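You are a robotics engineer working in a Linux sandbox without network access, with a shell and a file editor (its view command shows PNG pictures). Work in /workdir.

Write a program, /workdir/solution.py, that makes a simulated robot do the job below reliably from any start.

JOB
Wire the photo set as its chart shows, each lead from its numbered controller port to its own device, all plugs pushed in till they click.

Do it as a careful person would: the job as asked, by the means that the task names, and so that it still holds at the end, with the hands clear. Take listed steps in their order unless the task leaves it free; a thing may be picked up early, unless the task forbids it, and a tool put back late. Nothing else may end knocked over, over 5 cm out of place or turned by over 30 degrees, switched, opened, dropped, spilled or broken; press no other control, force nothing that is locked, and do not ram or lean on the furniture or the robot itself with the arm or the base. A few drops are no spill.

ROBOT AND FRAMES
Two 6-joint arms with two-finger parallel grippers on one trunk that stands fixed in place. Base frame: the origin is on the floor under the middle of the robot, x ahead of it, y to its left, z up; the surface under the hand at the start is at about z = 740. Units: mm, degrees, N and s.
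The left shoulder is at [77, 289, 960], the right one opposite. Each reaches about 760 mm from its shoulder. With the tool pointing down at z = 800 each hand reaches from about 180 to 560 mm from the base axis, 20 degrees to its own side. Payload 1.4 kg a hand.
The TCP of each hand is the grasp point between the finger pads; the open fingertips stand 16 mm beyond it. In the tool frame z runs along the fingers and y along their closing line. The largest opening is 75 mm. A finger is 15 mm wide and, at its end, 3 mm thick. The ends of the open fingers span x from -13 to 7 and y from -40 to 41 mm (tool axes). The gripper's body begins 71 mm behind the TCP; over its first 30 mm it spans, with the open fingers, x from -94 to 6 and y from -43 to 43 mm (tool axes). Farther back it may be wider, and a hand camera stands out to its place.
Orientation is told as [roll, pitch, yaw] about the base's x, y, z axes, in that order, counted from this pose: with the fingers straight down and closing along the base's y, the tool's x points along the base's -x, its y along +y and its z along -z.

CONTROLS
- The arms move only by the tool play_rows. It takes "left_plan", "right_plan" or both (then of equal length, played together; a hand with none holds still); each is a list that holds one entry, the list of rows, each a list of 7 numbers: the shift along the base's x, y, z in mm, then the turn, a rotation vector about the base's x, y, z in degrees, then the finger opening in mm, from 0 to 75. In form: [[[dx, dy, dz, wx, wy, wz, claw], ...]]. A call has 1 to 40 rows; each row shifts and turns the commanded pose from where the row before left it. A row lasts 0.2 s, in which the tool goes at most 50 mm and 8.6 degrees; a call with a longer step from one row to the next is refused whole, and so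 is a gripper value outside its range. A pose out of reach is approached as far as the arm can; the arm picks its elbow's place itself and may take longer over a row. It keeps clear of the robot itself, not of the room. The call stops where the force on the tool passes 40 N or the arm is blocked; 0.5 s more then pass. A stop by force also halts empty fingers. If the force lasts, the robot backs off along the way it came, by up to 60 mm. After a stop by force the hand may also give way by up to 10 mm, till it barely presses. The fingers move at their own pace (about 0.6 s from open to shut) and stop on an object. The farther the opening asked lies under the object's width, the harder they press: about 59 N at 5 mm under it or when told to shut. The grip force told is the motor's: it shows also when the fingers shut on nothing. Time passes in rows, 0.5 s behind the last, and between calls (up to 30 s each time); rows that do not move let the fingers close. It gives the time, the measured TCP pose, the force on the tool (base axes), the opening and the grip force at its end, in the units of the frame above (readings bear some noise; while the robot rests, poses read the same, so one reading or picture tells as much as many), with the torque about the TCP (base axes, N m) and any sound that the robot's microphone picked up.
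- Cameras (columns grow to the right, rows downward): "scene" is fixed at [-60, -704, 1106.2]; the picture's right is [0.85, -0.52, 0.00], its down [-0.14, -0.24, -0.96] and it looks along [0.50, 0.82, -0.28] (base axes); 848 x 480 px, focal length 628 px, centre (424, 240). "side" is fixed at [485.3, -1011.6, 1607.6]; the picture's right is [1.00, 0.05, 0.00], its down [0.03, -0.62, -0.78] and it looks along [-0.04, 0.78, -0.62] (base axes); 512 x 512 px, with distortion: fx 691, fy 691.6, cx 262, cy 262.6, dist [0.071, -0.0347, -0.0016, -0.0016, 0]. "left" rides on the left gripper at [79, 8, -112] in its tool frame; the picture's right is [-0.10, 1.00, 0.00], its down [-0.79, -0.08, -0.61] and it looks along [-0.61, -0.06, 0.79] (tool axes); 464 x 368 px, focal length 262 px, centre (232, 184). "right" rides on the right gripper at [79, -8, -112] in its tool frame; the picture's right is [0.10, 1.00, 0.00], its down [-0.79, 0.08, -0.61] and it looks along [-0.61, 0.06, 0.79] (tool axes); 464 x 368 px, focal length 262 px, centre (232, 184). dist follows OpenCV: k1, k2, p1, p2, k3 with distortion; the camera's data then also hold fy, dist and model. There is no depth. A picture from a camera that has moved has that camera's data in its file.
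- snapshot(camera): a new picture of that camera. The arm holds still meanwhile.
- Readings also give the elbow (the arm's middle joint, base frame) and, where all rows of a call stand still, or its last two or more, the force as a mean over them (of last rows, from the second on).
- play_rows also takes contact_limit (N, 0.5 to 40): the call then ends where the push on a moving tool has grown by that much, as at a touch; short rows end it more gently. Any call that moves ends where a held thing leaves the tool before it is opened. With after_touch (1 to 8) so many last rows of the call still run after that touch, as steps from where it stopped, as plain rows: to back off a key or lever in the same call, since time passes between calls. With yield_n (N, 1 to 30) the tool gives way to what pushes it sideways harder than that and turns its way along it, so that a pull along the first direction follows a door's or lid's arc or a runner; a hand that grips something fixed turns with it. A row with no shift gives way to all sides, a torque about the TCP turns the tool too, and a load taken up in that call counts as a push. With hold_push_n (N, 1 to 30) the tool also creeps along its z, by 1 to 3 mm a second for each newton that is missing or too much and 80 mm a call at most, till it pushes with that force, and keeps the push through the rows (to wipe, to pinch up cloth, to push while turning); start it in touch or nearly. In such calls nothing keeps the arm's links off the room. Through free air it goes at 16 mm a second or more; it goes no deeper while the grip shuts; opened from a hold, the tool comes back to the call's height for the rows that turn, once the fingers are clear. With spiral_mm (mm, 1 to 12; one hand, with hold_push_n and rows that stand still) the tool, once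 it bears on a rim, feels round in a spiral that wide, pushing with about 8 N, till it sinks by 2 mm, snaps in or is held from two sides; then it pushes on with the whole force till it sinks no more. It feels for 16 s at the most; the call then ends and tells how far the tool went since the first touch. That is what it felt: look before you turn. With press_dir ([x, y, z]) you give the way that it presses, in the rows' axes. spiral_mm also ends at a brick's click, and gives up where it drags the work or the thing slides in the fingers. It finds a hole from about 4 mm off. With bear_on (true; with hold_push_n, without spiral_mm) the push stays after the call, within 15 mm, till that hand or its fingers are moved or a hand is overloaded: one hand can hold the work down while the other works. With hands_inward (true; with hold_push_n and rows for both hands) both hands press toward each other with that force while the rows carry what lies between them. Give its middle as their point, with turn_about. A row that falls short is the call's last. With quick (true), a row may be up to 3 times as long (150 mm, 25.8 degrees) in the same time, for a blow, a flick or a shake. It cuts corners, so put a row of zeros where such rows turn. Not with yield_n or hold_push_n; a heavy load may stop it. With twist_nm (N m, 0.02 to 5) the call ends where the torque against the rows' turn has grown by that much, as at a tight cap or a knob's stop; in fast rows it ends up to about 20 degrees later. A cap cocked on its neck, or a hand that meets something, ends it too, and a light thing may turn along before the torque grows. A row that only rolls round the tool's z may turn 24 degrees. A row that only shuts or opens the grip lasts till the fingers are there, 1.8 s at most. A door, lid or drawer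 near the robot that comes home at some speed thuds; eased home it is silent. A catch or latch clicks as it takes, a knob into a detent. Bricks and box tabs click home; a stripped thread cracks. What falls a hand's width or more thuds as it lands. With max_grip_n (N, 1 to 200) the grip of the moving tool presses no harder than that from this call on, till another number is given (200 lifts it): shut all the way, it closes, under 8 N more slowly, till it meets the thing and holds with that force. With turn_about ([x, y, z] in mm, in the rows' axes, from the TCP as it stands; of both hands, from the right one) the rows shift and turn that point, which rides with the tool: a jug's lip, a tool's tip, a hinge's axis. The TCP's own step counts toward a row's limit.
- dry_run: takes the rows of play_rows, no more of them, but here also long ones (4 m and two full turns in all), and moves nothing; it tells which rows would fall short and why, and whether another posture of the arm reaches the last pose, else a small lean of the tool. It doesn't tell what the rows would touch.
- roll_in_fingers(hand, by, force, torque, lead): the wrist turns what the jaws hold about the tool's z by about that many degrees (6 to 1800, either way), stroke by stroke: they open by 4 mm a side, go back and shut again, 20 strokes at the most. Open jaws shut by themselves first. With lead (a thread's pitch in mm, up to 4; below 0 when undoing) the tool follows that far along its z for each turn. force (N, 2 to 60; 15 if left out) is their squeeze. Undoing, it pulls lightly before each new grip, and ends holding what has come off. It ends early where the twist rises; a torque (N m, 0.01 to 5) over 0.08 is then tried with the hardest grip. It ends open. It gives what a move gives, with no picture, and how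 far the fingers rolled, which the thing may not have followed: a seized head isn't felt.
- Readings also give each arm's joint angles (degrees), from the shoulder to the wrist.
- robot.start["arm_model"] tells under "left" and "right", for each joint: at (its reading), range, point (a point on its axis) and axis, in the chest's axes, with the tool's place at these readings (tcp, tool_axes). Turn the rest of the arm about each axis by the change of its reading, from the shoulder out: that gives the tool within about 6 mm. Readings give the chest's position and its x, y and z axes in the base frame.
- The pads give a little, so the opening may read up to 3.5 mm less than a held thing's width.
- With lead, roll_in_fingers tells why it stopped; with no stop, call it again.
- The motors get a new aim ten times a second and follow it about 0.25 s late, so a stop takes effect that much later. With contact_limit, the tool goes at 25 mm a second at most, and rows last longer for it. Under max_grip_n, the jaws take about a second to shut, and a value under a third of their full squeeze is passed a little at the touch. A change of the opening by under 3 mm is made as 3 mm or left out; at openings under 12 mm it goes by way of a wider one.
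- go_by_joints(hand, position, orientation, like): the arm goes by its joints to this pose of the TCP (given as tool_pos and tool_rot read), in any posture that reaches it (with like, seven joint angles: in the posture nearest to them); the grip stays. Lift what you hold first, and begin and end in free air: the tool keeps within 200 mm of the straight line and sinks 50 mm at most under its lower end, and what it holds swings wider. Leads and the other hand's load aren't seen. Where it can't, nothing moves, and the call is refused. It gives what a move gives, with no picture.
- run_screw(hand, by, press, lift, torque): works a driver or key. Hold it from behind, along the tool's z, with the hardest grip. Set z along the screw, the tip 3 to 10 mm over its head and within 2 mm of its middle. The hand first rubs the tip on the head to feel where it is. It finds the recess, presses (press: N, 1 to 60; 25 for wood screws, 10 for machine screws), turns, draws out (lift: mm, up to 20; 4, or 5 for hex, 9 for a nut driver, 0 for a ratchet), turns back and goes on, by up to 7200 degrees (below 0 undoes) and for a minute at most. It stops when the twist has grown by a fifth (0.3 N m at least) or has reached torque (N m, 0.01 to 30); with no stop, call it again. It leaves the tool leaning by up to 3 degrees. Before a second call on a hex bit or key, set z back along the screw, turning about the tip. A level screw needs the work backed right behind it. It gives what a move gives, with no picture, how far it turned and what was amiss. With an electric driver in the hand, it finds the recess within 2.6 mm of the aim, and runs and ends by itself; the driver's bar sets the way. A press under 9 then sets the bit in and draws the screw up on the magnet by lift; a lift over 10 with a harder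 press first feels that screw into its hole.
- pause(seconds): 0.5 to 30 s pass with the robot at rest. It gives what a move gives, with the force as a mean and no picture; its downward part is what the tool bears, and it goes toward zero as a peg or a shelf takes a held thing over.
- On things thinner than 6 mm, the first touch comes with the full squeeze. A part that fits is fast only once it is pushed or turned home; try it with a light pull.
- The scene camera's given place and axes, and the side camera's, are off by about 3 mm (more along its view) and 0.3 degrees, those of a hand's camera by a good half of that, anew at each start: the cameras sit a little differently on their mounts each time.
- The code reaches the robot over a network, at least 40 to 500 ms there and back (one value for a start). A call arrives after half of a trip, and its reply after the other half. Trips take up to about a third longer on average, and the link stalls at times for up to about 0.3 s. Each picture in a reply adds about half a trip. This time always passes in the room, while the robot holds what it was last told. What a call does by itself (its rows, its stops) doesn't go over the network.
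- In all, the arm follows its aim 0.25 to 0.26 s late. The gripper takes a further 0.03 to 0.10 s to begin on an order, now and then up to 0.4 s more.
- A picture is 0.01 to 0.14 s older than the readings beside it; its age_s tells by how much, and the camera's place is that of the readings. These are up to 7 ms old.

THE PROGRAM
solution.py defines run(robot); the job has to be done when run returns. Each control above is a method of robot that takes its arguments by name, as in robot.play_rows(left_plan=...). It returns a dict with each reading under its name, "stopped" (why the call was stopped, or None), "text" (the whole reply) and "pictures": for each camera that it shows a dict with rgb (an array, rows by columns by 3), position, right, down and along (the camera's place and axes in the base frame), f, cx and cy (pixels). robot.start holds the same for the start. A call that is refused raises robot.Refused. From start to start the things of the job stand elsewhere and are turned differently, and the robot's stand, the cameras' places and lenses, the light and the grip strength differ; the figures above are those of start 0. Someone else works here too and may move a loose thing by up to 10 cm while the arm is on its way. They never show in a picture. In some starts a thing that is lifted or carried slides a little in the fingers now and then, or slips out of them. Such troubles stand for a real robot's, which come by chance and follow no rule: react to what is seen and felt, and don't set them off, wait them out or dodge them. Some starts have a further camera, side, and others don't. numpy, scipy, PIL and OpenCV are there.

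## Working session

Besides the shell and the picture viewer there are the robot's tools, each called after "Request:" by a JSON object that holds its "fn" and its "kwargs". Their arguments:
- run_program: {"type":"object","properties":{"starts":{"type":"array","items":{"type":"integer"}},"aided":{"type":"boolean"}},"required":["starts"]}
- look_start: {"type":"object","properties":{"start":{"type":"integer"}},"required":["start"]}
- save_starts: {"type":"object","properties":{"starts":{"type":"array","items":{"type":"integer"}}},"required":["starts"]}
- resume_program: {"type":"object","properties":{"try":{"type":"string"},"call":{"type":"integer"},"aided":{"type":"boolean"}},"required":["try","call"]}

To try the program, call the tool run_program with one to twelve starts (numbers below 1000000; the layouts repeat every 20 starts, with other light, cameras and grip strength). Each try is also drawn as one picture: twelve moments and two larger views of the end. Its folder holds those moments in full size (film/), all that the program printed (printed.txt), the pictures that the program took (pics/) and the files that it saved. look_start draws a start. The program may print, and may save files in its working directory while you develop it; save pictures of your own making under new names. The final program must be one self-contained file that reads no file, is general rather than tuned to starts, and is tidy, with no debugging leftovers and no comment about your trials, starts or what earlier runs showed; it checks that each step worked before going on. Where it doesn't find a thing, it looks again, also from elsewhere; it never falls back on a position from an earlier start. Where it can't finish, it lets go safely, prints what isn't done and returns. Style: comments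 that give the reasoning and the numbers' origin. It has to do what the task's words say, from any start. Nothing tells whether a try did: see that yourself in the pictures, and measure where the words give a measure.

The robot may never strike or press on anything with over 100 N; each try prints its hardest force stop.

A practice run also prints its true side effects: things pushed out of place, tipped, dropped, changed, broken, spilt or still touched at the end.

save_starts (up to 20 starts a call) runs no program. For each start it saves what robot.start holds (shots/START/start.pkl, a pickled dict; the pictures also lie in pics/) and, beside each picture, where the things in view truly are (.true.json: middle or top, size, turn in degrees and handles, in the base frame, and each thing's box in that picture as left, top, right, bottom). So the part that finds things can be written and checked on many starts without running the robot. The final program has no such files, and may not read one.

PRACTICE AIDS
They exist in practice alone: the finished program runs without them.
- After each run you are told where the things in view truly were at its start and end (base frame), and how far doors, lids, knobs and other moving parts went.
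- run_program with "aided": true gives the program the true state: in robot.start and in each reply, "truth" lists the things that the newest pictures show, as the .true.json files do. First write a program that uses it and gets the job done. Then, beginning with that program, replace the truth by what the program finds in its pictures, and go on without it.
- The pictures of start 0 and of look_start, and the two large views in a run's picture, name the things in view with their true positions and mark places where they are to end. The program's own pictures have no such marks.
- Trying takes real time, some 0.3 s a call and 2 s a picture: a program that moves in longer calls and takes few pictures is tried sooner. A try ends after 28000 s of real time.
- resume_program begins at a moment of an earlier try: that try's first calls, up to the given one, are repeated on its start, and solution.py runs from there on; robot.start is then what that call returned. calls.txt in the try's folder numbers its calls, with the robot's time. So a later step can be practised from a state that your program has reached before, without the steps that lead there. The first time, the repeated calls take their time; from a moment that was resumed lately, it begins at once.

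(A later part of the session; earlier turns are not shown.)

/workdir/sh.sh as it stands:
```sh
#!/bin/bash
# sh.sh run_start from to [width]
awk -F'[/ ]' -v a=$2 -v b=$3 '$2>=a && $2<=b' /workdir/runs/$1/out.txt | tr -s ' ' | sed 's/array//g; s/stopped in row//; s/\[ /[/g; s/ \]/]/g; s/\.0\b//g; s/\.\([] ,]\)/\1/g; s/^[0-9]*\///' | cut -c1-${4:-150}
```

Request:
{"fn": "run_program", "kwargs": {"starts": [200,201,202,203,204,205,206,207,208,209,210,211]}}

```text
start 200: the program ran to its end; ended at 838 s after 404 calls; force stops 0; side effects: none; picture: runs/021_start200/film.png
truly, at the start (base frame, mm): yellow lead middle [488.0, 286.0, 743.0]; yellow plug middle [459.0, 195.0, 746.0], turned 174.0 degrees; yellow plug middle [501.0, 191.0, 746.0], turned 176.0 degrees; red lead middle [421.0, 270.0, 743.0]; red plug middle [344.0, 143.0, 746.0], turned 156.0 degrees; red plug middle [386.0, 133.0, 746.0], turned 164.0 degrees; blue lead middle [310.0, -267.0, 743.0]; blue plug middle [299.0, -121.0, 746.0], turned -3.0 degrees; blue plug middle [341.0, -126.0, 746.0], turned -9.0 degrees; green lead middle [432.0, -121.0, 742.0]; green plug middle [348.0, -24.0, 746.0], turned 32.0 degrees; green plug middle [384.0, -2.0, 746.0], turned 32.0 degrees; white lead middle [354.0, -303.0, 743.0]; white plug middle [390.0, -214.0, 746.0], turned -32.0 degrees; white plug middle [424.0, -233.0, 746.0], turned -33.0 degrees
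truly, at the end (base frame, mm): yellow lead middle [438.0, 109.0, 755.0]; yellow plug middle [527.0, 50.0, 770.0], turned -90.0 degrees; yellow plug middle [527.0, 170.0, 770.0], turned -90.0 degrees; red lead middle [407.0, 163.0, 751.0]; red plug middle [526.0, 10.0, 769.0], turned -90.0 degrees; red plug middle [527.0, 315.0, 770.0], turned -89.0 degrees; blue lead middle [478.0, -202.0, 767.0]; blue plug middle [527.0, -30.0, 771.0], turned 89.0 degrees; blue plug middle [527.0, -385.0, 770.0], turned -89.0 degrees; green lead middle [495.0, -169.0, 765.0]; green plug middle [528.0, -70.0, 770.0], turned 90.0 degrees; green plug middle [529.0, -285.0, 770.0], turned -90.0 degrees; white lead middle [435.0, -147.0, 756.0]; white plug middle [528.0, -110.0, 770.0], turned -90.0 degrees; white plug middle [529.0, -190.0, 770.0], turned -91.0 degrees; chalk pack middle [435.0, -605.0, 749.0], turned 7.0 degrees
port 5 to timer, white: done
port 4 to camera, green: done
port 1 to turntable, yellow: done
port 2 to back light, red: done
port 3 to main light, blue: done

start 201: the program ran to its end; ended at 781 s after 381 calls; force stops 0; side effects: none; picture: runs/021_start201/film.png
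truly, at the start (base frame, mm): yellow lead middle [349.0, 310.0, 743.0]; yellow plug middle [353.0, 214.0, 746.0], turned -164.0 degrees; yellow plug middle [394.0, 226.0, 746.0], turned -164.0 degrees; red lead middle [278.0, 110.0, 742.0]; red plug middle [279.0, -36.0, 746.0], turned -171.0 degrees; red plug middle [320.0, -30.0, 746.0], turned -171.0 degrees; blue lead middle [303.0, -246.0, 742.0]; blue plug middle [268.0, -105.0, 746.0], turned 6.0 degrees; blue plug middle [309.0, -101.0, 746.0], turned 6.0 degrees; green lead middle [383.0, -66.0, 742.0]; green plug middle [407.0, 60.0, 746.0], turned -20.0 degrees; green plug middle [446.0, 45.0, 746.0], turned -20.0 degrees; white lead middle [459.0, -368.0, 742.0]; white plug middle [415.0, -281.0, 746.0], turned 16.0 degrees; white plug middle [456.0, -269.0, 746.0], turned 16.0 degrees
truly, at the end (base frame, mm): yellow lead middle [388.0, 110.0, 757.0]; yellow plug middle [477.0, 50.0, 770.0], turned -91.0 degrees; yellow plug middle [477.0, 170.0, 770.0], turned -90.0 degrees; red lead middle [358.0, 162.0, 751.0]; red plug middle [477.0, 10.0, 770.0], turned -91.0 degrees; red plug middle [477.0, 315.0, 770.0], turned -90.0 degrees; blue lead middle [368.0, -207.0, 754.0]; blue plug middle [477.0, -30.0, 770.0], turned -90.0 degrees; blue plug middle [476.0, -385.0, 770.0], turned -91.0 degrees; green lead middle [380.0, -177.0, 752.0]; green plug middle [478.0, -70.0, 770.0], turned -90.0 degrees; green plug middle [479.0, -285.0, 770.0], turned -90.0 degrees; white lead middle [385.0, -153.0, 756.0]; white plug middle [479.0, -110.0, 770.0], turned -90.0 degrees; white plug middle [478.0, -190.0, 770.0], turned -90.0 degrees; chalk pack middle [385.0, -605.0, 749.0], turned 7.0 degrees
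truly, parts that move: teal club box lid flap turns from 90 (shut) to 0 (open) degrees: 0 at the start, 0 to 0 on the way, 0 at the end
port 5 to timer, white: done
port 4 to camera, green: done
port 1 to turntable, yellow: done
port 2 to back light, red: done
port 3 to main light, blue: done

start 202: the program ran to its end; ended at 629 s after 366 calls; force stops 0; side effects: none; picture: runs/021_start202/film.png
truly, at the start (base frame, mm): yellow lead middle [432.0, 326.0, 743.0]; yellow plug middle [456.0, 233.0, 746.0], turned -153.0 degrees; yellow plug middle [494.0, 253.0, 746.0], turned -153.0 degrees; red lead middle [301.0, 218.0, 742.0]; red plug middle [304.0, 72.0, 746.0], turned -171.0 degrees; red plug middle [345.0, 79.0, 746.0], turned -171.0 degrees; blue lead middle [422.0, -188.0, 742.0]; blue plug middle [431.0, -51.0, 746.0], turned 3.0 degrees; blue plug middle [473.0, -48.0, 746.0], turned 3.0 degrees; green lead middle [501.0, 6.0, 742.0]; green plug middle [466.0, 129.0, 746.0], turned 7.0 degrees; green plug middle [508.0, 134.0, 746.0], turned 7.0 degrees; white lead middle [446.0, -385.0, 743.0]; white plug middle [459.0, -288.0, 746.0], turned -20.0 degrees; white plug middle [498.0, -302.0, 746.0], turned -20.0 degrees
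truly, at the end (base frame, mm): yellow lead middle [437.0, 110.0, 757.0]; yellow plug middle [527.0, 50.0, 770.0], turned -91.0 degrees; yellow plug middle [526.0, 170.0, 770.0], turned -90.0 degrees; red lead middle [408.0, 163.0, 750.0]; red plug middle [527.0, 10.0, 770.0], turned -90.0 degrees; red plug middle [527.0, 315.0, 770.0], turned -89.0 degrees; blue lead middle [437.0, -205.0, 755.0]; blue plug middle [527.0, -30.0, 770.0], turned -90.0 degrees; blue plug middle [527.0, -385.0, 770.0], turned -90.0 degrees; green lead middle [502.0, -161.0, 764.0]; green plug middle [528.0, -70.0, 770.0], turned 92.0 degrees; green plug middle [529.0, -285.0, 770.0], turned -90.0 degrees; white lead middle [435.0, -154.0, 757.0]; white plug middle [529.0, -110.0, 770.0], turned -90.0 degrees; white plug middle [528.0, -190.0, 770.0], turned -90.0 degrees; chalk pack middle [435.0, -605.0, 749.0], turned 7.0 degrees
port 5 to timer, white: done
port 4 to camera, green: done
port 1 to turntable, yellow: done
port 2 to back light, red: done
port 3 to main light, blue: done

start 203: the program ran to its end; ended at 706 s after 393 calls; force stops 0; side effects: none; picture: runs/021_start203/film.png
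truly, at the start (base frame, mm): yellow lead middle [408.0, 350.0, 743.0]; yellow plug middle [387.0, 256.0, 746.0], turned -180.0 degrees; yellow plug middle [429.0, 256.0, 746.0], turned -180.0 degrees; red lead middle [339.0, 310.0, 742.0]; red plug middle [311.0, 167.0, 746.0], turned 177.0 degrees; red plug middle [353.0, 165.0, 746.0], turned 177.0 degrees; blue lead middle [442.0, -164.0, 743.0]; blue plug middle [383.0, -32.0, 746.0], turned 12.0 degrees; blue plug middle [427.0, -19.0, 746.0], turned 15.0 degrees; green lead middle [443.0, 0.0, 742.0]; green plug middle [466.0, 127.0, 746.0], turned -19.0 degrees; green plug middle [506.0, 113.0, 746.0], turned -19.0 degrees; white lead middle [511.0, -295.0, 743.0]; white plug middle [462.0, -222.0, 746.0], turned 39.0 degrees; white plug middle [495.0, -196.0, 746.0], turned 39.0 degrees
truly, at the end (base frame, mm): yellow lead middle [437.0, 210.0, 755.0]; yellow plug middle [525.0, 150.0, 770.0], turned -91.0 degrees; yellow plug middle [526.0, 270.0, 770.0], turned -91.0 degrees; red lead middle [407.0, 263.0, 752.0]; red plug middle [527.0, 415.0, 770.0], turned -89.0 degrees; blue lead middle [449.0, -109.0, 754.0]; blue plug middle [526.0, 69.0, 770.0], turned -87.0 degrees; blue plug middle [527.0, -285.0, 770.0], turned -90.0 degrees; green lead middle [435.0, -76.0, 764.0]; green plug middle [529.0, 30.0, 770.0], turned -89.0 degrees; green plug middle [529.0, -185.0, 770.0], turned -90.0 degrees; white lead middle [443.0, -73.0, 755.0]; white plug middle [528.0, -10.0, 770.0], turned -89.0 degrees; white plug middle [529.0, -90.0, 770.0], turned -90.0 degrees; chalk pack middle [435.0, -505.0, 749.0], turned 7.0 degrees; teal club box lid flap middle [470.0, -605.0, 741.0], turned to 0.0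 degrees (shut 90.0, open 0.0)
truly, parts that move: teal club box left lid wing turns from 90 (shut) to 0 (open) degrees: 0 at the start, 0 to 0 on the way, 0 at the end; teal club box lid flap turns from 90 (shut) to 0 (open) degrees: 0 at the start, 0 to 0 on the way, 0 at the end
port 5 to timer, white: done
port 4 to camera, green: done
port 1 to turntable, yellow: done
port 2 to back light, red: done
port 3 to main light, blue: done

start 204: the program ran to its end; ended at 722 s after 384 calls; force stops 0; side effects: none; picture: runs/021_start204/film.png
truly, at the start (base frame, mm): yellow lead middle [448.0, 386.0, 743.0]; yellow plug middle [415.0, 296.0, 746.0], turned 172.0 degrees; yellow plug middle [456.0, 290.0, 746.0], turned 172.0 degrees; red lead middle [310.0, 301.0, 742.0]; red plug middle [283.0, 157.0, 746.0], turned 178.0 degrees; red plug middle [325.0, 156.0, 746.0], turned 178.0 degrees; blue lead middle [234.0, -224.0, 741.0]; blue plug middle [286.0, -88.0, 746.0], turned -29.0 degrees; blue plug middle [322.0, -108.0, 746.0], turned -29.0 degrees; green lead middle [393.0, -105.0, 742.0]; green plug middle [363.0, -39.0, 746.0], turned 25.0 degrees; green plug middle [401.0, -21.0, 746.0], turned 25.0 degrees; white lead middle [386.0, -273.0, 743.0]; white plug middle [384.0, -175.0, 746.0], turned -11.0 degrees; white plug middle [425.0, -183.0, 746.0], turned -11.0 degrees
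truly, at the end (base frame, mm): yellow lead middle [387.0, 160.0, 759.0]; yellow plug middle [477.0, 100.0, 770.0], turned -90.0 degrees; red lead middle [357.0, 213.0, 751.0]; red plug middle [477.0, 60.0, 771.0], turned -91.0 degrees; red plug middle [477.0, 365.0, 770.0], turned -90.0 degrees; blue lead middle [369.0, -156.0, 751.0]; blue plug middle [477.0, 20.0, 769.0], turned -90.0 degrees; blue plug middle [477.0, -335.0, 770.0], turned -90.0 degrees; green lead middle [416.0, -143.0, 751.0]; green plug middle [479.0, -20.0, 770.0], turned -89.0 degrees; green plug middle [479.0, -235.0, 770.0], turned -90.0 degrees; white lead middle [391.0, -122.0, 765.0]; white plug middle [478.0, -60.0, 770.0], turned -90.0 degrees; white plug middle [478.0, -140.0, 770.0], turned -90.0 degrees; chalk pack middle [385.0, -555.0, 749.0], turned 7.0 degrees; teal club box lid flap middle [420.0, -654.0, 741.0], turned to 0.0 degrees (shut 90.0, open 0.0)
truly, parts that move: teal club box lid flap turns from 90 (shut) to 0 (open) degrees: 0 at the start, 0 to 0 on the way, 0 at the end
port 5 to timer, white: done
port 4 to camera, green: done
port 1 to turntable, yellow: done
port 2 to back light, red: done
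port 3 to main light, blue: done

start 205: the program ran to its end; ended at 844 s after 380 calls; force stops 0; side effects: none; picture: runs/021_start205/film.png
truly, at the start (base frame, mm): yellow lead middle [390.0, 337.0, 743.0]; yellow plug middle [395.0, 241.0, 746.0], turned -164.0 degrees; yellow plug middle [435.0, 253.0, 746.0], turned -164.0 degrees; red lead middle [255.0, 251.0, 742.0]; red plug middle [282.0, 108.0, 746.0], turned -161.0 degrees; red plug middle [321.0, 122.0, 746.0], turned -161.0 degrees; blue lead middle [286.0, -204.0, 742.0]; blue plug middle [274.0, -58.0, 746.0], turned 2.0 degrees; blue plug middle [308.0, -62.0, 746.0], turned -10.0 degrees; green lead middle [365.0, -101.0, 742.0]; green plug middle [386.0, 25.0, 746.0], turned -19.0 degrees; green plug middle [426.0, 12.0, 746.0], turned -19.0 degrees; white lead middle [460.0, -318.0, 742.0]; white plug middle [414.0, -236.0, 746.0], turned 25.0 degrees; white plug middle [452.0, -218.0, 746.0], turned 25.0 degrees
truly, at the end (base frame, mm): yellow lead middle [387.0, 159.0, 758.0]; yellow plug middle [477.0, 100.0, 770.0], turned -91.0 degrees; yellow plug middle [477.0, 220.0, 770.0], turned -90.0 degrees; red lead middle [358.0, 214.0, 751.0]; red plug middle [477.0, 60.0, 770.0], turned -90.0 degrees; red plug middle [477.0, 365.0, 770.0], turned -89.0 degrees; blue lead middle [369.0, -157.0, 756.0]; blue plug middle [475.0, 20.0, 771.0], turned -90.0 degrees; blue plug middle [477.0, -335.0, 770.0], turned -90.0 degrees; green lead middle [370.0, -125.0, 752.0]; green plug middle [478.0, -20.0, 770.0], turned -90.0 degrees; green plug middle [479.0, -235.0, 770.0], turned -90.0 degrees; white lead middle [385.0, -98.0, 757.0]; white plug middle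 [479.0, -60.0, 770.0], turned -90.0 degrees; white plug middle [478.0, -140.0, 770.0], turned -90.0 degrees; chalk pack middle [385.0, -555.0, 749.0], turned 7.0 degrees
port 5 to timer, white: done
port 4 to camera, green: done
port 1 to turntable, yellow: done
port 2 to back light, red: done
port 3 to main light, blue: done

start 206: the program ran to its end; ended at 586 s after 348 calls; force stops 0; side effects: none; picture: runs/021_start206/film.png
truly, at the start (base frame, mm): yellow lead middle [423.0, 210.0, 743.0]; yellow plug middle [423.0, 114.0, 746.0], turned -167.0 degrees; yellow plug middle [464.0, 124.0, 746.0], turned -167.0 degrees; red lead middle [326.0, 140.0, 742.0]; red plug middle [318.0, -5.0, 746.0], turned -175.0 degrees; red plug middle [360.0, -1.0, 746.0], turned -175.0 degrees; blue lead middle [402.0, -349.0, 742.0]; blue plug middle [331.0, -222.0, 746.0], turned 21.0 degrees; blue plug middle [370.0, -207.0, 746.0], turned 21.0 degrees; green lead middle [421.0, -142.0, 742.0]; green plug middle [428.0, -15.0, 746.0], turned -11.0 degrees; green plug middle [469.0, -23.0, 746.0], turned -11.0 degrees; white lead middle [503.0, -282.0, 742.0]; white plug middle [442.0, -209.0, 746.0], turned 34.0 degrees; white plug middle [477.0, -185.0, 746.0], turned 34.0 degrees
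truly, at the end (base frame, mm): yellow lead middle [438.0, 110.0, 755.0]; yellow plug middle [527.0, 50.0, 770.0], turned -91.0 degrees; yellow plug middle [527.0, 170.0, 770.0], turned -90.0 degrees; red lead middle [407.0, 162.0, 750.0]; red plug middle [527.0, 10.0, 770.0], turned -90.0 degrees; red plug middle [526.0, 315.0, 769.0], turned -89.0 degrees; blue lead middle [422.0, -209.0, 752.0]; blue plug middle [526.0, -30.0, 770.0], turned -89.0 degrees; blue plug middle [527.0, -385.0, 770.0], turned -90.0 degrees; green lead middle [438.0, -186.0, 758.0]; green plug middle [528.0, -71.0, 770.0], turned -89.0 degrees; green plug middle [529.0, -285.0, 770.0], turned -90.0 degrees; white lead middle [436.0, -161.0, 759.0]; white plug middle [529.0, -110.0, 770.0], turned -89.0 degrees; white plug middle [528.0, -190.0, 770.0], turned -90.0 degrees; chalk pack middle [435.0, -605.0, 749.0], turned 7.0 degrees
port 5 to timer, white: done
port 4 to camera, green: done
port 1 to turntable, yellow: done
port 2 to back light, red: done
port 3 to main light, blue: done

start 207: the program ran to its end; ended at 874 s after 423 calls; force stops 0; side effects: none; picture: runs/021_start207/film.png
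truly, at the start (base frame, mm): yellow lead middle [406.0, 390.0, 743.0]; yellow plug middle [383.0, 296.0, 746.0], turned 179.0 degrees; yellow plug middle [425.0, 296.0, 746.0], turned 179.0 degrees; red lead middle [305.0, 258.0, 742.0]; red plug middle [332.0, 115.0, 746.0], turned -161.0 degrees; red plug middle [372.0, 129.0, 746.0], turned -161.0 degrees; blue lead middle [306.0, -139.0, 742.0]; blue plug middle [306.0, 7.0, 746.0], turned -8.0 degrees; blue plug middle [347.0, 1.0, 746.0], turned -8.0 degrees; green lead middle [438.0, -37.0, 742.0]; green plug middle [429.0, 91.0, 746.0], turned -5.0 degrees; green plug middle [470.0, 87.0, 746.0], turned -5.0 degrees; white lead middle [383.0, -264.0, 743.0]; white plug middle [403.0, -168.0, 746.0], turned -24.0 degrees; white plug middle [442.0, -186.0, 746.0], turned -24.0 degrees
truly, at the end (base frame, mm): yellow lead middle [437.0, 209.0, 755.0]; yellow plug middle [526.0, 149.0, 769.0], turned -88.0 degrees; yellow plug middle [526.0, 270.0, 770.0], turned -89.0 degrees; red lead middle [407.0, 262.0, 751.0]; red plug middle [527.0, 110.0, 770.0], turned -90.0 degrees; red plug middle [527.0, 415.0, 770.0], turned -89.0 degrees; blue lead middle [419.0, -106.0, 756.0]; blue plug middle [526.0, 70.0, 771.0], turned -90.0 degrees; blue plug middle [526.0, -285.0, 770.0], turned -90.0 degrees; green lead middle [428.0, -78.0, 753.0]; green plug middle [529.0, 30.0, 770.0], turned -90.0 degrees; green plug middle [529.0, -185.0, 770.0], turned -90.0 degrees; white lead middle [436.0, -61.0, 757.0]; white plug middle [528.0, -10.0, 770.0], turned -89.0 degrees; white plug middle [529.0, -90.0, 770.0], turned -90.0 degrees; chalk pack middle [435.0, -505.0, 749.0], turned 7.0 degrees
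port 5 to timer, white: done
port 4 to camera, green: done
port 1 to turntable, yellow: done
port 2 to back light, red: done
port 3 to main light, blue: done

start 208: the program ran to its end; ended at 919 s after 468 calls; force stops 0; side effects: none; picture: runs/021_start208/film.png
truly, at the start (base frame, mm): yellow lead middle [358.0, 346.0, 743.0]; yellow plug middle [370.0, 251.0, 746.0], turned -160.0 degrees; yellow plug middle [410.0, 265.0, 746.0], turned -160.0 degrees; red lead middle [304.0, 243.0, 742.0]; red plug middle [284.0, 105.0, 746.0], turned 168.0 degrees; red plug middle [325.0, 96.0, 746.0], turned 168.0 degrees; blue lead middle [259.0, -125.0, 742.0]; blue plug middle [250.0, 20.0, 746.0], turned -5.0 degrees; blue plug middle [292.0, 17.0, 746.0], turned -5.0 degrees; green lead middle [401.0, -82.0, 742.0]; green plug middle [382.0, 31.0, 746.0], turned 22.0 degrees; green plug middle [421.0, 46.0, 746.0], turned 22.0 degrees; white lead middle [465.0, -228.0, 742.0]; white plug middle [419.0, -152.0, 746.0], turned 34.0 degrees; white plug middle [454.0, -128.0, 746.0], turned 34.0 degrees
truly, at the end (base frame, mm): yellow lead middle [387.0, 209.0, 755.0]; yellow plug middle [477.0, 150.0, 770.0], turned -91.0 degrees; yellow plug middle [477.0, 270.0, 769.0], turned -91.0 degrees; red lead middle [358.0, 258.0, 751.0]; red plug middle [477.0, 110.0, 770.0], turned -90.0 degrees; red plug middle [477.0, 415.0, 770.0], turned -90.0 degrees; blue lead middle [370.0, -107.0, 753.0]; blue plug middle [477.0, 70.0, 770.0], turned -90.0 degrees; blue plug middle [476.0, -285.0, 770.0], turned -91.0 degrees; green lead middle [367.0, -66.0, 751.0]; green plug middle [479.0, 30.0, 770.0], turned -90.0 degrees; green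 plug middle [477.0, -185.0, 770.0], turned -91.0 degrees; white lead middle [441.0, -6.0, 769.0]; white plug middle [479.0, -10.0, 770.0], turned -90.0 degrees; white plug middle [479.0, -90.0, 770.0], turned -91.0 degrees; chalk pack middle [385.0, -505.0, 749.0], turned 7.0 degrees
port 5 to timer, white: done
port 4 to camera, green: done
port 1 to turntable, yellow: done
port 2 to back light, red: done
port 3 to main light, blue: done

start 209: the program ran to its end; ended at 676 s after 392 calls; force stops 0; side effects: none; picture: runs/021_start209/film.png
truly, at the start (base frame, mm): yellow lead middle [422.0, 314.0, 743.0]; yellow plug middle [378.0, 229.0, 746.0], turned 165.0 degrees; yellow plug middle [419.0, 218.0, 746.0], turned 165.0 degrees; red lead middle [354.0, 243.0, 742.0]; red plug middle [308.0, 119.0, 746.0], turned 144.0 degrees; red plug middle [342.0, 95.0, 746.0], turned 144.0 degrees; blue lead middle [353.0, -213.0, 742.0]; blue plug middle [336.0, -69.0, 746.0], turned -1.0 degrees; blue plug middle [378.0, -70.0, 746.0], turned -1.0 degrees; green lead middle [461.0, 104.0, 742.0]; green plug middle [456.0, 232.0, 746.0], turned -7.0 degrees; green plug middle [497.0, 227.0, 746.0], turned -7.0 degrees; white lead middle [431.0, -285.0, 743.0]; white plug middle [413.0, -188.0, 746.0], turned -2.0 degrees; white plug middle [455.0, -190.0, 746.0], turned -2.0 degrees
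truly, at the end (base frame, mm): yellow lead middle [437.0, 210.0, 757.0]; yellow plug middle [526.0, 150.0, 770.0], turned -90.0 degrees; yellow plug middle [527.0, 270.0, 771.0], turned -90.0 degrees; red lead middle [410.0, 256.0, 750.0]; red plug middle [526.0, 110.0, 770.0], turned -89.0 degrees; red plug middle [527.0, 415.0, 770.0], turned -89.0 degrees; blue lead middle [419.0, -106.0, 753.0]; blue plug middle [527.0, 70.0, 771.0], turned -90.0 degrees; blue plug middle [526.0, -285.0, 770.0], turned -91.0 degrees; green lead middle [439.0, -126.0, 759.0]; green plug middle [528.0, -185.0, 770.0], turned -90.0 degrees; green plug middle [528.0, 29.0, 770.0], turned 91.0 degrees; white lead middle [434.0, -54.0, 761.0]; white plug middle [529.0, -10.0, 770.0], turned -90.0 degrees; white plug middle [528.0, -90.0, 770.0], turned -90.0 degrees; chalk pack middle [435.0, -505.0, 749.0], turned 7.0 degrees
port 5 to timer, white: done
port 4 to camera, green: done
port 1 to turntable, yellow: done
port 2 to back light, red: done
port 3 to main light, blue: done

start 210: the program ran to its end; ended at 663 s after 363 calls; force stops 0; side effects: none; picture: runs/021_start210/film.png
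truly, at the start (base frame, mm): yellow lead middle [502.0, 314.0, 742.0]; yellow plug middle [451.0, 234.0, 746.0], turned 158.0 degrees; yellow plug middle [489.0, 218.0, 746.0], turned 158.0 degrees; red lead middle [387.0, 139.0, 742.0]; red plug middle [331.0, 14.0, 746.0], turned 148.0 degrees; red plug middle [367.0, -8.0, 746.0], turned 148.0 degrees; blue lead middle [280.0, -256.0, 741.0]; blue plug middle [307.0, -113.0, 746.0], turned -19.0 degrees; blue plug middle [347.0, -127.0, 746.0], turned -19.0 degrees; green lead middle [485.0, -9.0, 742.0]; green plug middle [456.0, 116.0, 746.0], turned 4.0 degrees; green plug middle [497.0, 119.0, 746.0], turned 4.0 degrees; white lead middle [438.0, -325.0, 743.0]; white plug middle [452.0, -228.0, 746.0], turned -21.0 degrees; white plug middle [492.0, -243.0, 746.0], turned -21.0 degrees
truly, at the end (base frame, mm): yellow lead middle [438.0, 115.0, 759.0]; yellow plug middle [527.0, 50.0, 770.0], turned -91.0 degrees; yellow plug middle [527.0, 170.0, 771.0], turned -89.0 degrees; red lead middle [408.0, 157.0, 750.0]; red plug middle [527.0, 10.0, 770.0], turned -90.0 degrees; red plug middle [527.0, 315.0, 770.0], turned -89.0 degrees; blue lead middle [419.0, -206.0, 755.0]; blue plug middle [527.0, -30.0, 770.0], turned -90.0 degrees; blue plug middle [526.0, -385.0, 770.0], turned -90.0 degrees; green lead middle [421.0, -176.0, 750.0]; green plug middle [528.0, -70.0, 770.0], turned -90.0 degrees; green plug middle [529.0, -285.0, 770.0], turned -90.0 degrees; white lead middle [435.0, -156.0, 757.0]; white plug middle [528.0, -110.0, 770.0], turned -90.0 degrees; white plug middle [529.0, -190.0, 770.0], turned -90.0 degrees; chalk pack middle [435.0, -605.0, 749.0], turned 7.0 degrees
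port 5 to timer, white: done
port 4 to camera, green: done
port 1 to turntable, yellow: done
port 2 to back light, red: done
port 3 to main light, blue: done

start 211: the program ran to its end; ended at 677 s after 374 calls; force stops 0; side effects: none; picture: runs/021_start211/film.png
truly, at the start (base frame, mm): yellow lead middle [494.0, 196.0, 743.0]; yellow plug middle [474.0, 102.0, 746.0], turned -179.0 degrees; yellow plug middle [516.0, 102.0, 746.0], turned -179.0 degrees; red lead middle [389.0, 190.0, 742.0]; red plug middle [325.0, 59.0, 746.0], turned 162.0 degrees; red plug middle [364.0, 46.0, 746.0], turned 162.0 degrees; blue lead middle [313.0, -420.0, 742.0]; blue plug middle [314.0, -275.0, 746.0], turned -8.0 degrees; blue plug middle [355.0, -281.0, 746.0], turned -8.0 degrees; green lead middle [506.0, -195.0, 742.0]; green plug middle [468.0, -72.0, 746.0], turned 8.0 degrees; green plug middle [510.0, -67.0, 746.0], turned 8.0 degrees; white lead middle [429.0, -450.0, 743.0]; white plug middle [392.0, -358.0, 746.0], turned 10.0 degrees; white plug middle [434.0, -351.0, 746.0], turned 10.0 degrees
truly, at the end (base frame, mm): yellow lead middle [437.0, 10.0, 756.0]; yellow plug middle [526.0, -50.0, 770.0], turned -90.0 degrees; yellow plug middle [526.0, 70.0, 770.0], turned -90.0 degrees; red lead middle [407.0, 63.0, 750.0]; red plug middle [526.0, -89.0, 770.0], turned -93.0 degrees; red plug middle [527.0, 215.0, 770.0], turned -89.0 degrees; blue lead middle [419.0, -306.0, 753.0]; blue plug middle [527.0, -130.0, 770.0], turned -91.0 degrees; blue plug middle [526.0, -485.0, 770.0], turned -90.0 degrees; green lead middle [458.0, -269.0, 759.0]; green plug middle [528.0, -170.0, 770.0], turned -90.0 degrees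; green plug middle [529.0, -385.0, 770.0], turned -90.0 degrees; white lead middle [442.0, -272.0, 757.0]; white plug middle [529.0, -210.0, 770.0], turned -89.0 degrees; white plug middle [529.0, -290.0, 770.0], turned -90.0 degrees; chalk pack middle [435.0, -705.0, 749.0], turned 7.0 degrees
port 5 to timer, white: done
port 4 to camera, green: done
port 1 to turntable, yellow: done
port 2 to back light, red: done
port 3 to main light, blue: done
```

```bash
cd /workdir; python summ.py runs/021*/out.txt | cut -c1-400; grep -h "SEATED red port 2" runs/021_start203/out.txt; grep -h "SEATED yellow" runs/021_start204/out.txt; ls runs/021_start203 runs/021_start203/film
```

```text
runs/021_start200/out.txt 
R: f2 c G10.8T~2p~5p20 =w-p5:T@59 | f1 c^5 G11.1T~7p16 =w-tr:T@88 | f2 c G11.1T~5p12 =g-ca:T@121 | f1 c G11.1T~2p~3p20 =g-p4:T@158 |
L: f2 c G10.5T~2p~1p^^^p^^^ppp STOP@211p G10.2p26 =y-p1:T@230 | f1 c G10.2T~1p20 =y-te:T@254 | f2 c G10.5T~1p20 =r-bt:T@284 | f1 c G10.5T~1p16 =r-p2:T@312 | f2 c G11.1T~1p12 =b-mt:T@342 | f1 c^5 G10.8T~2p~2p~2p12 =b-p3:T@378 | (-1.0,0.86) (1.0,0.87) (0.5,0.43) (3.0,0.64) (1.0,0.87) (0.5,0.78) (1.0,0.89) (1.5,0.67) (0.5,0.94) (-1.5,0.87)
runs/021_start201/out.txt 
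R: f2 c G10.2T~4p~3p16 =w-p5:T@59 | f1 c G10.6T~7p^^p23 =w-tr:T@95 | f2 c G10.6T~7p20 =g-ca:T@129 | f1 c G10.6T~5p12 =g-p4:T@159 |
L: f2 c G10.6T~2p20 =y-p1:T@203 | f1 c^5 G10.6T~3p^^p23 =y-te:T@235 | f2 c G10.6T~1p^^p23 =r-bt:T@267 | f1 c G10.6T~1p12 =r-p2:T@293 | f2 c G10.6T~3p16 =b-mt:T@324 | f1 c G10.6T~4p~2p12 =b-p3:T@356 | (-1.5,0.79) (0.5,0.94) (2.0,0.54) (0.5,0.68) (1.0,0.88) (-0.5,0.79) (-0.0,0.85) (2.0,0.7) (0.5,0.95) (-1.0,0.89)
runs/021_start202/out.txt 
R: f2 c G11.0T~2p~5p12 =w-p5:T@59 | f1 c G10.3T~7p16 =w-tr:T@90 | f2 c G10.3T~7p12 =g-ca:T@123 | f1 c G11.0T~5p20 =g-p4:T@156 |
L: f2 c^5 G11.2T~2p20 =y-p1:T@199 | f1 c^5 G11.0T~1p12 =y-te:T@224 | f2 c G11.0T~1p20 =r-bt:T@253 | f1 c G11.0T~2p16 =r-p2:T@281 | f2 c G10.8T~3p16 =b-mt:T@313 | f1 c G10.8T~1p12 =b-p3:T@340 | (-1.0,0.85) (0.5,0.9) (1.5,0.44) (-0.0,0.45) (1.5,0.94) (-0.5,0.79) (-0.5,0.8) (-0.0,0.69) (1.0,0.95) (0.5,0.79)
runs/021_start203/out.txt 
R: f2 c RL@28 G10.0 f2 c G11.2T~2p~2p~4p20 =w-p5:T@79 | f1 c G10.4T~6p20 =w-tr:T@110 | f2 c G11.2T~9p16 =g-ca:T@145 | f1 c G10.8T~1p20 =g-p4:T@173 |
L: f2 c G10.8T~2p16 =y-p1:T@217 | f1 c G10.8T~5p20 =y-te:T@247 | f2 c G11.2T~1p26 =r-bt:T@278 | f1 c G10.8T~2p16 =r-p2:T@306 | f2 c^-10 G11.2T~1p20 =b-mt:T@338 | f1 c G11.2T~1p12 =b-p3:T@366 | (-1.0,0.89) (0.5,0.9) (1.0,0.66) (1.0,0.92) (0.5,0.86) (0.5,0.78) (-1.0,0.82) (3.5,0.69) (2.5,0.64) (1.0,0.93) (-1.5,0.9)
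runs/021_start204/out.txt 
R: f2 c G11.0T~2p~3p20 =w-p5:T@58 | f1 c G11.0T~1p12 =w-tr:T@82 | f2 c G11.0T~7p20 =g-ca:T@118 | f1 c G11.0T~4p~5T~7p12 =g-p4:T@169 |
L: f2 c G10.4T~1p23 =y-p1:T@213 | f1 c^5 G10.9T~2p16 =y-te:T@239 | f2 c G10.6T~1p^^p23 =r-bt:T@271 | f1 c G10.4T~1p^^^p20 =r-p2:T@302 | f2 c G10.7T~3p16 =b-mt:T@333 | f1 c G10.6T~1p12 =b-p3:T@359 | (-1.5,0.85) (0.5,0.93) (2.5,0.61) (1.5,0.95) (0.5,0.81) (0.5,0.73) (-0.5,0.81) (2.0,0.7) (-0.0,0.93) (-2.0,0.85)
runs/021_start205/out.txt 
R: f2 c G10.3T~2p~5p16 =w-p5:T@60 | f1 c G10.5T~7p12 =w-tr:T@90 | f2 c G10.5T~9p16 =g-ca:T@125 | f1 c G10.5T~2p~5p20 =g-p4:T@160 |
L: f2 c G10.8T~2p12 =y-p1:T@202 | f2 c^10 G10.5T~3p^^p23 =y-te:T@233 | f2 c G10.5T~1p20 =r-bt:T@261 | f1 c G10.5T~1p23 =r-p2:T@290 | f2 c G10.5T~5p12 =b-mt:T@321 | f1 c G10.5T~2p~2p~2p16 =b-p3:T@355 | (-1.5,0.87) (-0.0,0.91) (1.5,0.49) (1.0,0.82) (1.0,0.85) (1.5,0.81) (-0.5,0.85) (1.5,0.68) (-0.0,0.93) (-1.5,0.84)
runs/021_start206/out.txt 
R: f2 c G10.5T~1p12 =w-p5:T@53 | f1 c^5 G10.6T~1p20 =w-tr:T@77 | f2 c G10.7T~7p16 =g-ca:T@111 | f1 c G11.0T~1p20 =g-p4:T@139 |
L: f2 c G11.0T~1p12 =y-p1:T@180 | f1 c G10.7T~4p12 =y-te:T@206 | f2 c G11.0T~1p12 =r-bt:T@233 | f1 c G11.0T~2p20 =r-p2:T@262 | f2 c G11.1T~1p16 =b-p3:T@292 | f1 LOOSE@297  c G10.7 LOOSE@303 T~1p16 =b-mt:T@323 | (-1.5,0.85) (0.5,0.87) (2.0,0.65) (1.5,0.65) (1.0,0.86) (1.0,0.79) (-0.5,0.8) (1.5,0.7) (0.5,0.95) (1.5,0.82)
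runs/021_start207/out.txt 
R: f2 c G10.9T~2p~2p~3p20 =w-p5:T@61 | f1 c G10.9T~4p~3p16 =w-tr:T@93 | f2 c G10.9T~9p16 =g-ca:T@129 | f1 c G10.9T~4p~2p23 =g-p4:T@164 |
L: f2 c G10.9T~2p16 =y-p1:T@208 | f1 c^5 G10.9T~3p20 =y-te:T@236 | f2 c G10.9T~1p16 =r-bt:T@263 | f1 c G10.9T~1p16 =r-p2:T@290 | f2 c G10.9T~1p16 =b-mt:T@319 | f1 c G11.1T~2p~2p~2p23 =b-p3:T@355 | (-1.0,0.87) (-0.5,0.91) (1.0,0.68) (1.0,0.86) (0.5,0.77) (0.5,0.73) (1.0,0.82) (4.0,0.66) (3.5,0.65) G11.1ppp STOP@388p (-0.0,0.9) (-1.5,0.86) (-1.0,0.86) (-0.5,0.92) (1.5,0.65) (1.0,0.86) (-0.5,0.76) (-
runs/021_start208/out.txt 
R: f2 c G10.3T~2p~2p~2p16 =w-p5:T@60 | f1 c^5 G10.3T~7p16 =w-tr:T@90 | f2 c G10.5T~9T~1p^^^pT~1p^^^p^^^ =g-ca:F@161 | f2 c! f2 c! G10.7T~9p16 =g-ca:T@200 | f1 c G10.3T~6p~3T~6p~3p16 =g-p4:T@252 |
L: f2 c G10.7T~1p16 =y-p1:T@294 | f1 c^5 G10.7T~1p^^p20 =y-te:T@322 | f2 c G10.9T~1p20 =r-bt:T@352 | f1 c G10.9T~2p20 =r-p2:T@382 | f2 c G10.5T~1p12 =b-mt:T@409 | f1 c G10.5T~2p~2p~2p12 =b-p3:T@442 | (-1.0,0.86) (2.0,0.78) (0.5,0.53) (1.0,0.92) (0.5,0.66) (-0.0,0.79) (1.0,0.85) (2.0,0.68) (1.0,0.95) (-1.0,0.87)
runs/021_start209/out.txt 
R: f2 c G11.0T~2p~2p~2p~5T~2p~2p~2p~3p16 =w-p5:T@84 | f1 c G11.0T~1p20 =w-tr:T@110 | f2 c G11.0T~5p12 =g-ca:T@141 | f1 c G10.6T~1p20 =g-p4:T@169 |
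L: f2 c G11.0T~2p16 =y-p1:T@214 | f1 c G11.0T~6p12 =y-te:T@242 | f2 c G11.0T~1p12 =r-bt:T@271 | f1 c G11.0T~2p20 =r-p2:T@301 | f2 c! f2 c! G11.0T~5p20 =b-mt:T@340 | f1 c G11.3T~1p16 =b-p3:T@367 | (-1.0,0.87) (1.0,0.93) (2.0,0.63) (0.5,0.89) (1.5,0.82) (-0.5,0.78) (0.5,0.86) (2.5,0.62) (-0.0,0.9) (-2.0,0.83)
runs/021_start210/out.txt 
R: f2 c G10.7T~1p20 =w-p5:T@53 | f1 c G10.5T~7p16 =w-tr:T@84 | f2 c G10.9T~5p16 =g-ca:T@116 | f1 c G10.9T~7p16 =g-p4:T@149 |
L: f2 c G10.2T~2p16 =y-p1:T@193 | f1 c^5 G10.7T~2p26 =y-te:T@222 | f2 c G10.9T~3p12 =r-bt:T@253 | f1 c G10.9T~1p12 =r-p2:T@280 | f2 c G10.3T~1p20 =b-mt:T@310 | f1 c G10.3T~1p16 =b-p3:T@338 | (-0.5,0.87) (0.5,0.91) (1.0,0.53) (1.0,0.54) (1.0,0.89) (-0.5,0.8) (-0.5,0.83) (2.5,0.67) (0.5,0.95) (-2.0,0.79)
runs/021_start211/out.txt 
R: f2 c G10.5T~1p23 =w-p5:T@55 | f1 c G10.5T~3p^^p20 =w-tr:T@85 | f2 c G10.2T~5p12 =g-ca:T@115 | f1 c G10.7T~1p16 =g-p4:T@141 | Ft
L: f2 c G10.5T~1p~1p~2p20 =y-p1:T@186 | f1 c^5 G10.5T~5p23 =y-te:T@217 | f2 c G10.7T~3p12 =r-bt:T@247 | f1 c G10.7T~1p12 =r-p2:T@275 | f2 c G10.7T~1p12 =b-mt:T@303 | f1 c G10.7T~2p~4p12 =b-p3:T@335 | (-1.0,0.89) (0.5,0.85) (1.0,0.71) (1.0,0.64) (1.0,0.89) (-0.5,0.78) LOOSE@352  (14.0,0.0) LOOSE@354  (14.0,0.0) f0 f0 f0 f0 f0 f0 (-0.0,0.71) (0.5,0.93) (-2.5,0.79)
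694/383 SEATED red port 2 -1.0 0.82 None
712/378 SEATED yellow port 1 2.0 0.7 None
715/380 SEATED yellow turntable -0.0 0.93 None
runs/021_start203:
calls.txt
film
film.png
log.pkl
out.txt
pics
printed.txt
solution.py

runs/021_start203/film:
00_0s.png
01_25s.png
02_70s.png
03_94s.png
04_119s.png
05_173s.png
06_218s.png
07_304s.png
08_379s.png
09_472s.png
10_656s.png
11_706s.png
```

View /workdir/runs/021_start203/film.png

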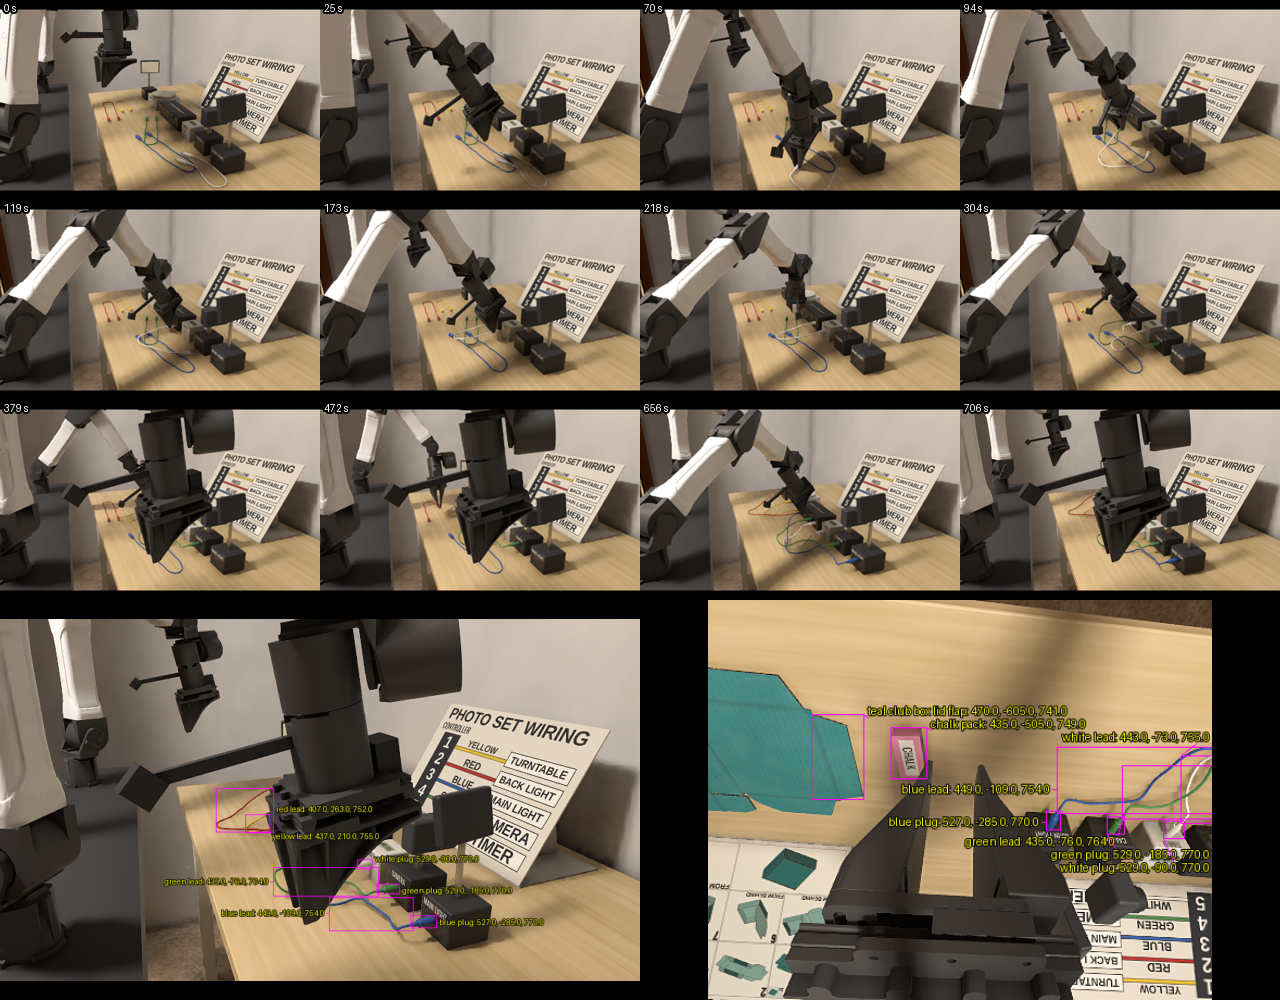

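```bash
cd /workdir; ./sh.sh 021_start203 382 383; ./sh.sh 021_start204 379 380;  echo ---211; ./sh.sh 021_start211 140 146 170;  ./sh.sh 021_start211 348 372 170 | grep -v found; echo ---200; ./sh.sh 021_start200 190 230 170 | grep -v "  move\| move"
```

```text
382 travel left [-85 50 125 -80 0 0] 0 54 miss [-1.5 1.4 5.1 -0.4 -0.1 -0.1] 
383 #65 look 68 90 rings 0 shift [-0.4 -0.6 -0.3 0 -0.1 0.1]
383 SEATED red port 2 -1 0.82 None
379 travel left [-85 210 125 -80 0 0] 0 54 miss [-0.3 3.1 -0.9 0.2 0.4 -0.4] 
380 #67 look 61 74 rings 0 shift [-0.3 0.1 -0.3 -0.1 -0.1 -0.1]
380 SEATED yellow turntable -0 0.93 None
---211
141 move [-35 -41.8 58.7 -0.4 -0.7 34.6] miss [0.9 -2.3 -0.1 -0.4 0.1 -0] 
141 RESULT green port 4 True
143 travel right [-239.2 -320.7 186.1 0 0 10] 0 31.09 miss [0.8 1.6 -0.8 0.1 0.3 -0.1] 
144 travel left [-225 330 195 0 0 3] 0 54 miss [0.6 0.9 -2.5 -0.3 0.6 -0.4] 
146 travel left [-225 160 195 0 0 3] 0 54 miss [-2.2 -1.1 2.5 -0.2 0.4 0.2] 
348 travel right [-85 -10 125 80 0 0] 0 54 miss [-0.1 2 0.1 0 0.3 0.5] 
349 #61 look 69 85 rings 0 shift [0 0.4 0 0.1 -0 0.1]
349 SEATED blue port 3 -0.5 0.78 None
350 travel right [-238.7 -320.8 186.6 0 0 10] 0 54 miss [0.4 -0.1 2.8 -0.1 0.1 0.7] 
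351 travel left [-85 86 125 -80 0 12] 0 54 miss [2.2 -4 5.5 -0.3 0.5 1.1] 
352 LOOSE 39.86 74 [-0.1 3.6 2.8 1.6 -1.6 1.4]
352 #62 look 39 74 rings 0 shift [0 0 0 0 0 0]
352 SEATED red port 2 14 0 None
353 travel left [-85 87 125 -80 0 24] 0 54 miss [2.7 -1 5 -0 0.6 0.3] 
354 LOOSE 42.61 120 [-0.7 1.7 -1.7 -3.2 -0.9 -3.7]
354 #63 look 42 120 rings 0 shift [0 0 0 0 0 0]
354 SEATED red port 2 14 0 None
355 travel left [-213.4 209.4 125 -80 0 0] 0 54 miss [-1.1 3.2 0.1 0.5 -0.3 -0.5] 
356 #64 look 75 85 rings 0 shift [-0.3 0.4 -0.1 -0.2 -0.1 -0.1]
357 travel left [-225 160 195 0 0 3] 0 54 miss [-0.6 1.2 -0.4 -0.4 0.4 0.2] 
358 #65 look 203 221 rings 0 shift [-0.1 0.6 -1.2 0.3 0.1 -0.2]
359 travel left [-225 330 195 0 0 3] 0 54 miss [2 -0.9 2.4 0.4 -0.3 0.9] 
360 #66 look 134 146 rings 0 shift [-0.1 0.1 -0.1 0.1 0 -0]
361 travel left [-120 210 125 -80 0 0] 0 54 miss [0.9 1.3 1.9 0 0.1 -0.3] 
362 #67 look 76 84 rings 0 shift [-0.2 -0.9 -0.2 -0.2 -0 0.1]
363 travel left [-120 82 125 -80 0 24] 0 54 miss [-1.2 -1 -1.5 0.1 -0.3 -0.4] 
364 #68 look 88 119 rings 0 shift [-1.4 -0.1 -0.8 -0.1 -0.2 -0.1]
365 travel left [-120 410 125 -80 0 0] 0 50.15 miss [-1.7 0.2 -0.3 -0 -0.2 -0.2] 
366 #69 look 83 105 rings 0 shift [-0.6 -0.3 -0.5 -0.1 -0.1 0]
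367 travel left [-85 126 125 -80 0 12] 0 51.87 miss [-0.4 -4.6 1.9 -0.3 0.2 0.5] 
368 #70 look 83 111 rings 0 shift [-0.6 -0.3 -0.2 -0.1 -0.1 0]
368 SEATED yellow port 1 -0 0.71 None
369 travel left [-85 210 125 -80 0 0] 0 54 miss [0.4 2 -4.1 -0.1 -0.3 -0.3] 
370 #71 look 59 71 rings 0 shift [-0.5 0.2 -0.4 -0.1 -0.1 -0.1]
370 SEATED yellow turntable 0.5 0.93 None
371 travel left [-85 355 125 -80 0 0] 0 25.29 miss [2.2 3.2 0.4 0.2 0.5 -0.2] 
372 #72 look 103 116 rings 0 shift [-1 0.4 -0.7 0.1 -0.3 0]
372 SEATED red back light -2.5 0.79 None
---200
190 #37 look 125 156 rings 3 shift [0.9 0.2 1.1 0 0 0.3]
190 held yellow 1.5 34.79 1 1 None
193 TOUCH port 1 0 [-8.2 -1.5 9.9]
194 SWEEP -3.6 [-8.9 -0.9 -12.3]
195 SWEEP -3.6 [-8.1 -1.1 6.9]
196 PUSH 7 [-8.4 2.5 2.4] [0.1 0 -1.5] [-0.7, -3.3, -2.7] 10.2 
197 SWEEP -3.6 [-5.6 0 -7.7]
198 PUSH 7 [-5.6 2.2 -6.8] [-0.1 -0.1 -1] [-1.2, -2.8, -2.1] 10.2 
199 STRAIGHTEN [-5.7 2.2 -5.7] 
200 STRAIGHTEN [-5.6 2.4 -5.2] 
201 STRAIGHTEN [-5.7 2.5 -4.4] 
202 PUSH 12 [-5.3 4.7 -7.2] [-0.3 0.4 -1.6] [-3.8, -3.8, -4.4] 10.2 
203 STRAIGHTEN [-3.9 1.8 -5.4] 
204 STRAIGHTEN [-4.2 2.2 -5.2] 
205 STRAIGHTEN [-5.1 3.1 -1.9] 
206 PUSH 16 [-5 5 -3.9] [-0.5 0.4 -1.9] [-2.5, -5, -2.2] 10.2 
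207 PUSH 20 [-4.3 5.2 -3.8] [-0.4 0.8 -1.4] [-2.8, -4.9, -1.5] 10.2 
208 PUSH 23 [-3.6 5.1 -3.7] [-0.3 0.8 -1.7] [-1.6, -6.8, -0.9] 10.2 
209 PUSH 26 [-2.9 5 -3.5] [-0.1 0.8 -1.3] [-0.4, -7.5, -2.4] 10.2 
210 PUSH 28 [-2.3 5.2 -3.2] [0.2 0.9 -0.8] [-2.9, -7.3, -2.7] 10.2 
211 STOPPED  9 (left hand): the arm was blocked; the commanded pose is now the measured [-1.8, -1.1, -4.2]
211 PUSH 30 [3.4 3.2 -1] [1.4 -1.3 3.5] [-1.8, -1.1, -4.2] 10.2 
217 travel left [-39.1 80 54.7 0 0 35] 0 34.59 miss [0.5 -1.4 1.1 -0.1 -0.6 0.3] 
218 #38 look 110 143 rings 3 shift [0.7 0 0.8 0.1 -0.1 0.2]
222 GRIP 10.2 51.2 [-18.4 78.8 26.5 -0.2 -0.1 35]
223 PUSH 12 [2.6 3.8 1.3] [-0.3 1 -1.7] [-2.8, -3.6, -0.6] 10.2 
224 PUSH 16 [3.5 3.9 1.6] [-0.2 1.4 -1.6] [-2.5, -3.9, -1.8] 10.2 
225 PUSH 20 [4.5 4 1.9] [-0.4 1.5 -1.5] [-0.5, -6.2, -1.4] 10.2 
226 PUSH 23 [5.5 4.1 2.3] [-0.1 1.7 -1.6] [-2.5, -3.9, 0] 10.2 
227 PUSH 26 [10.6 3.5 6.6] [0.5 1.3 0] snap [0.3, -6, 0] 10.5 
230 RESULT yellow port 1 True
```

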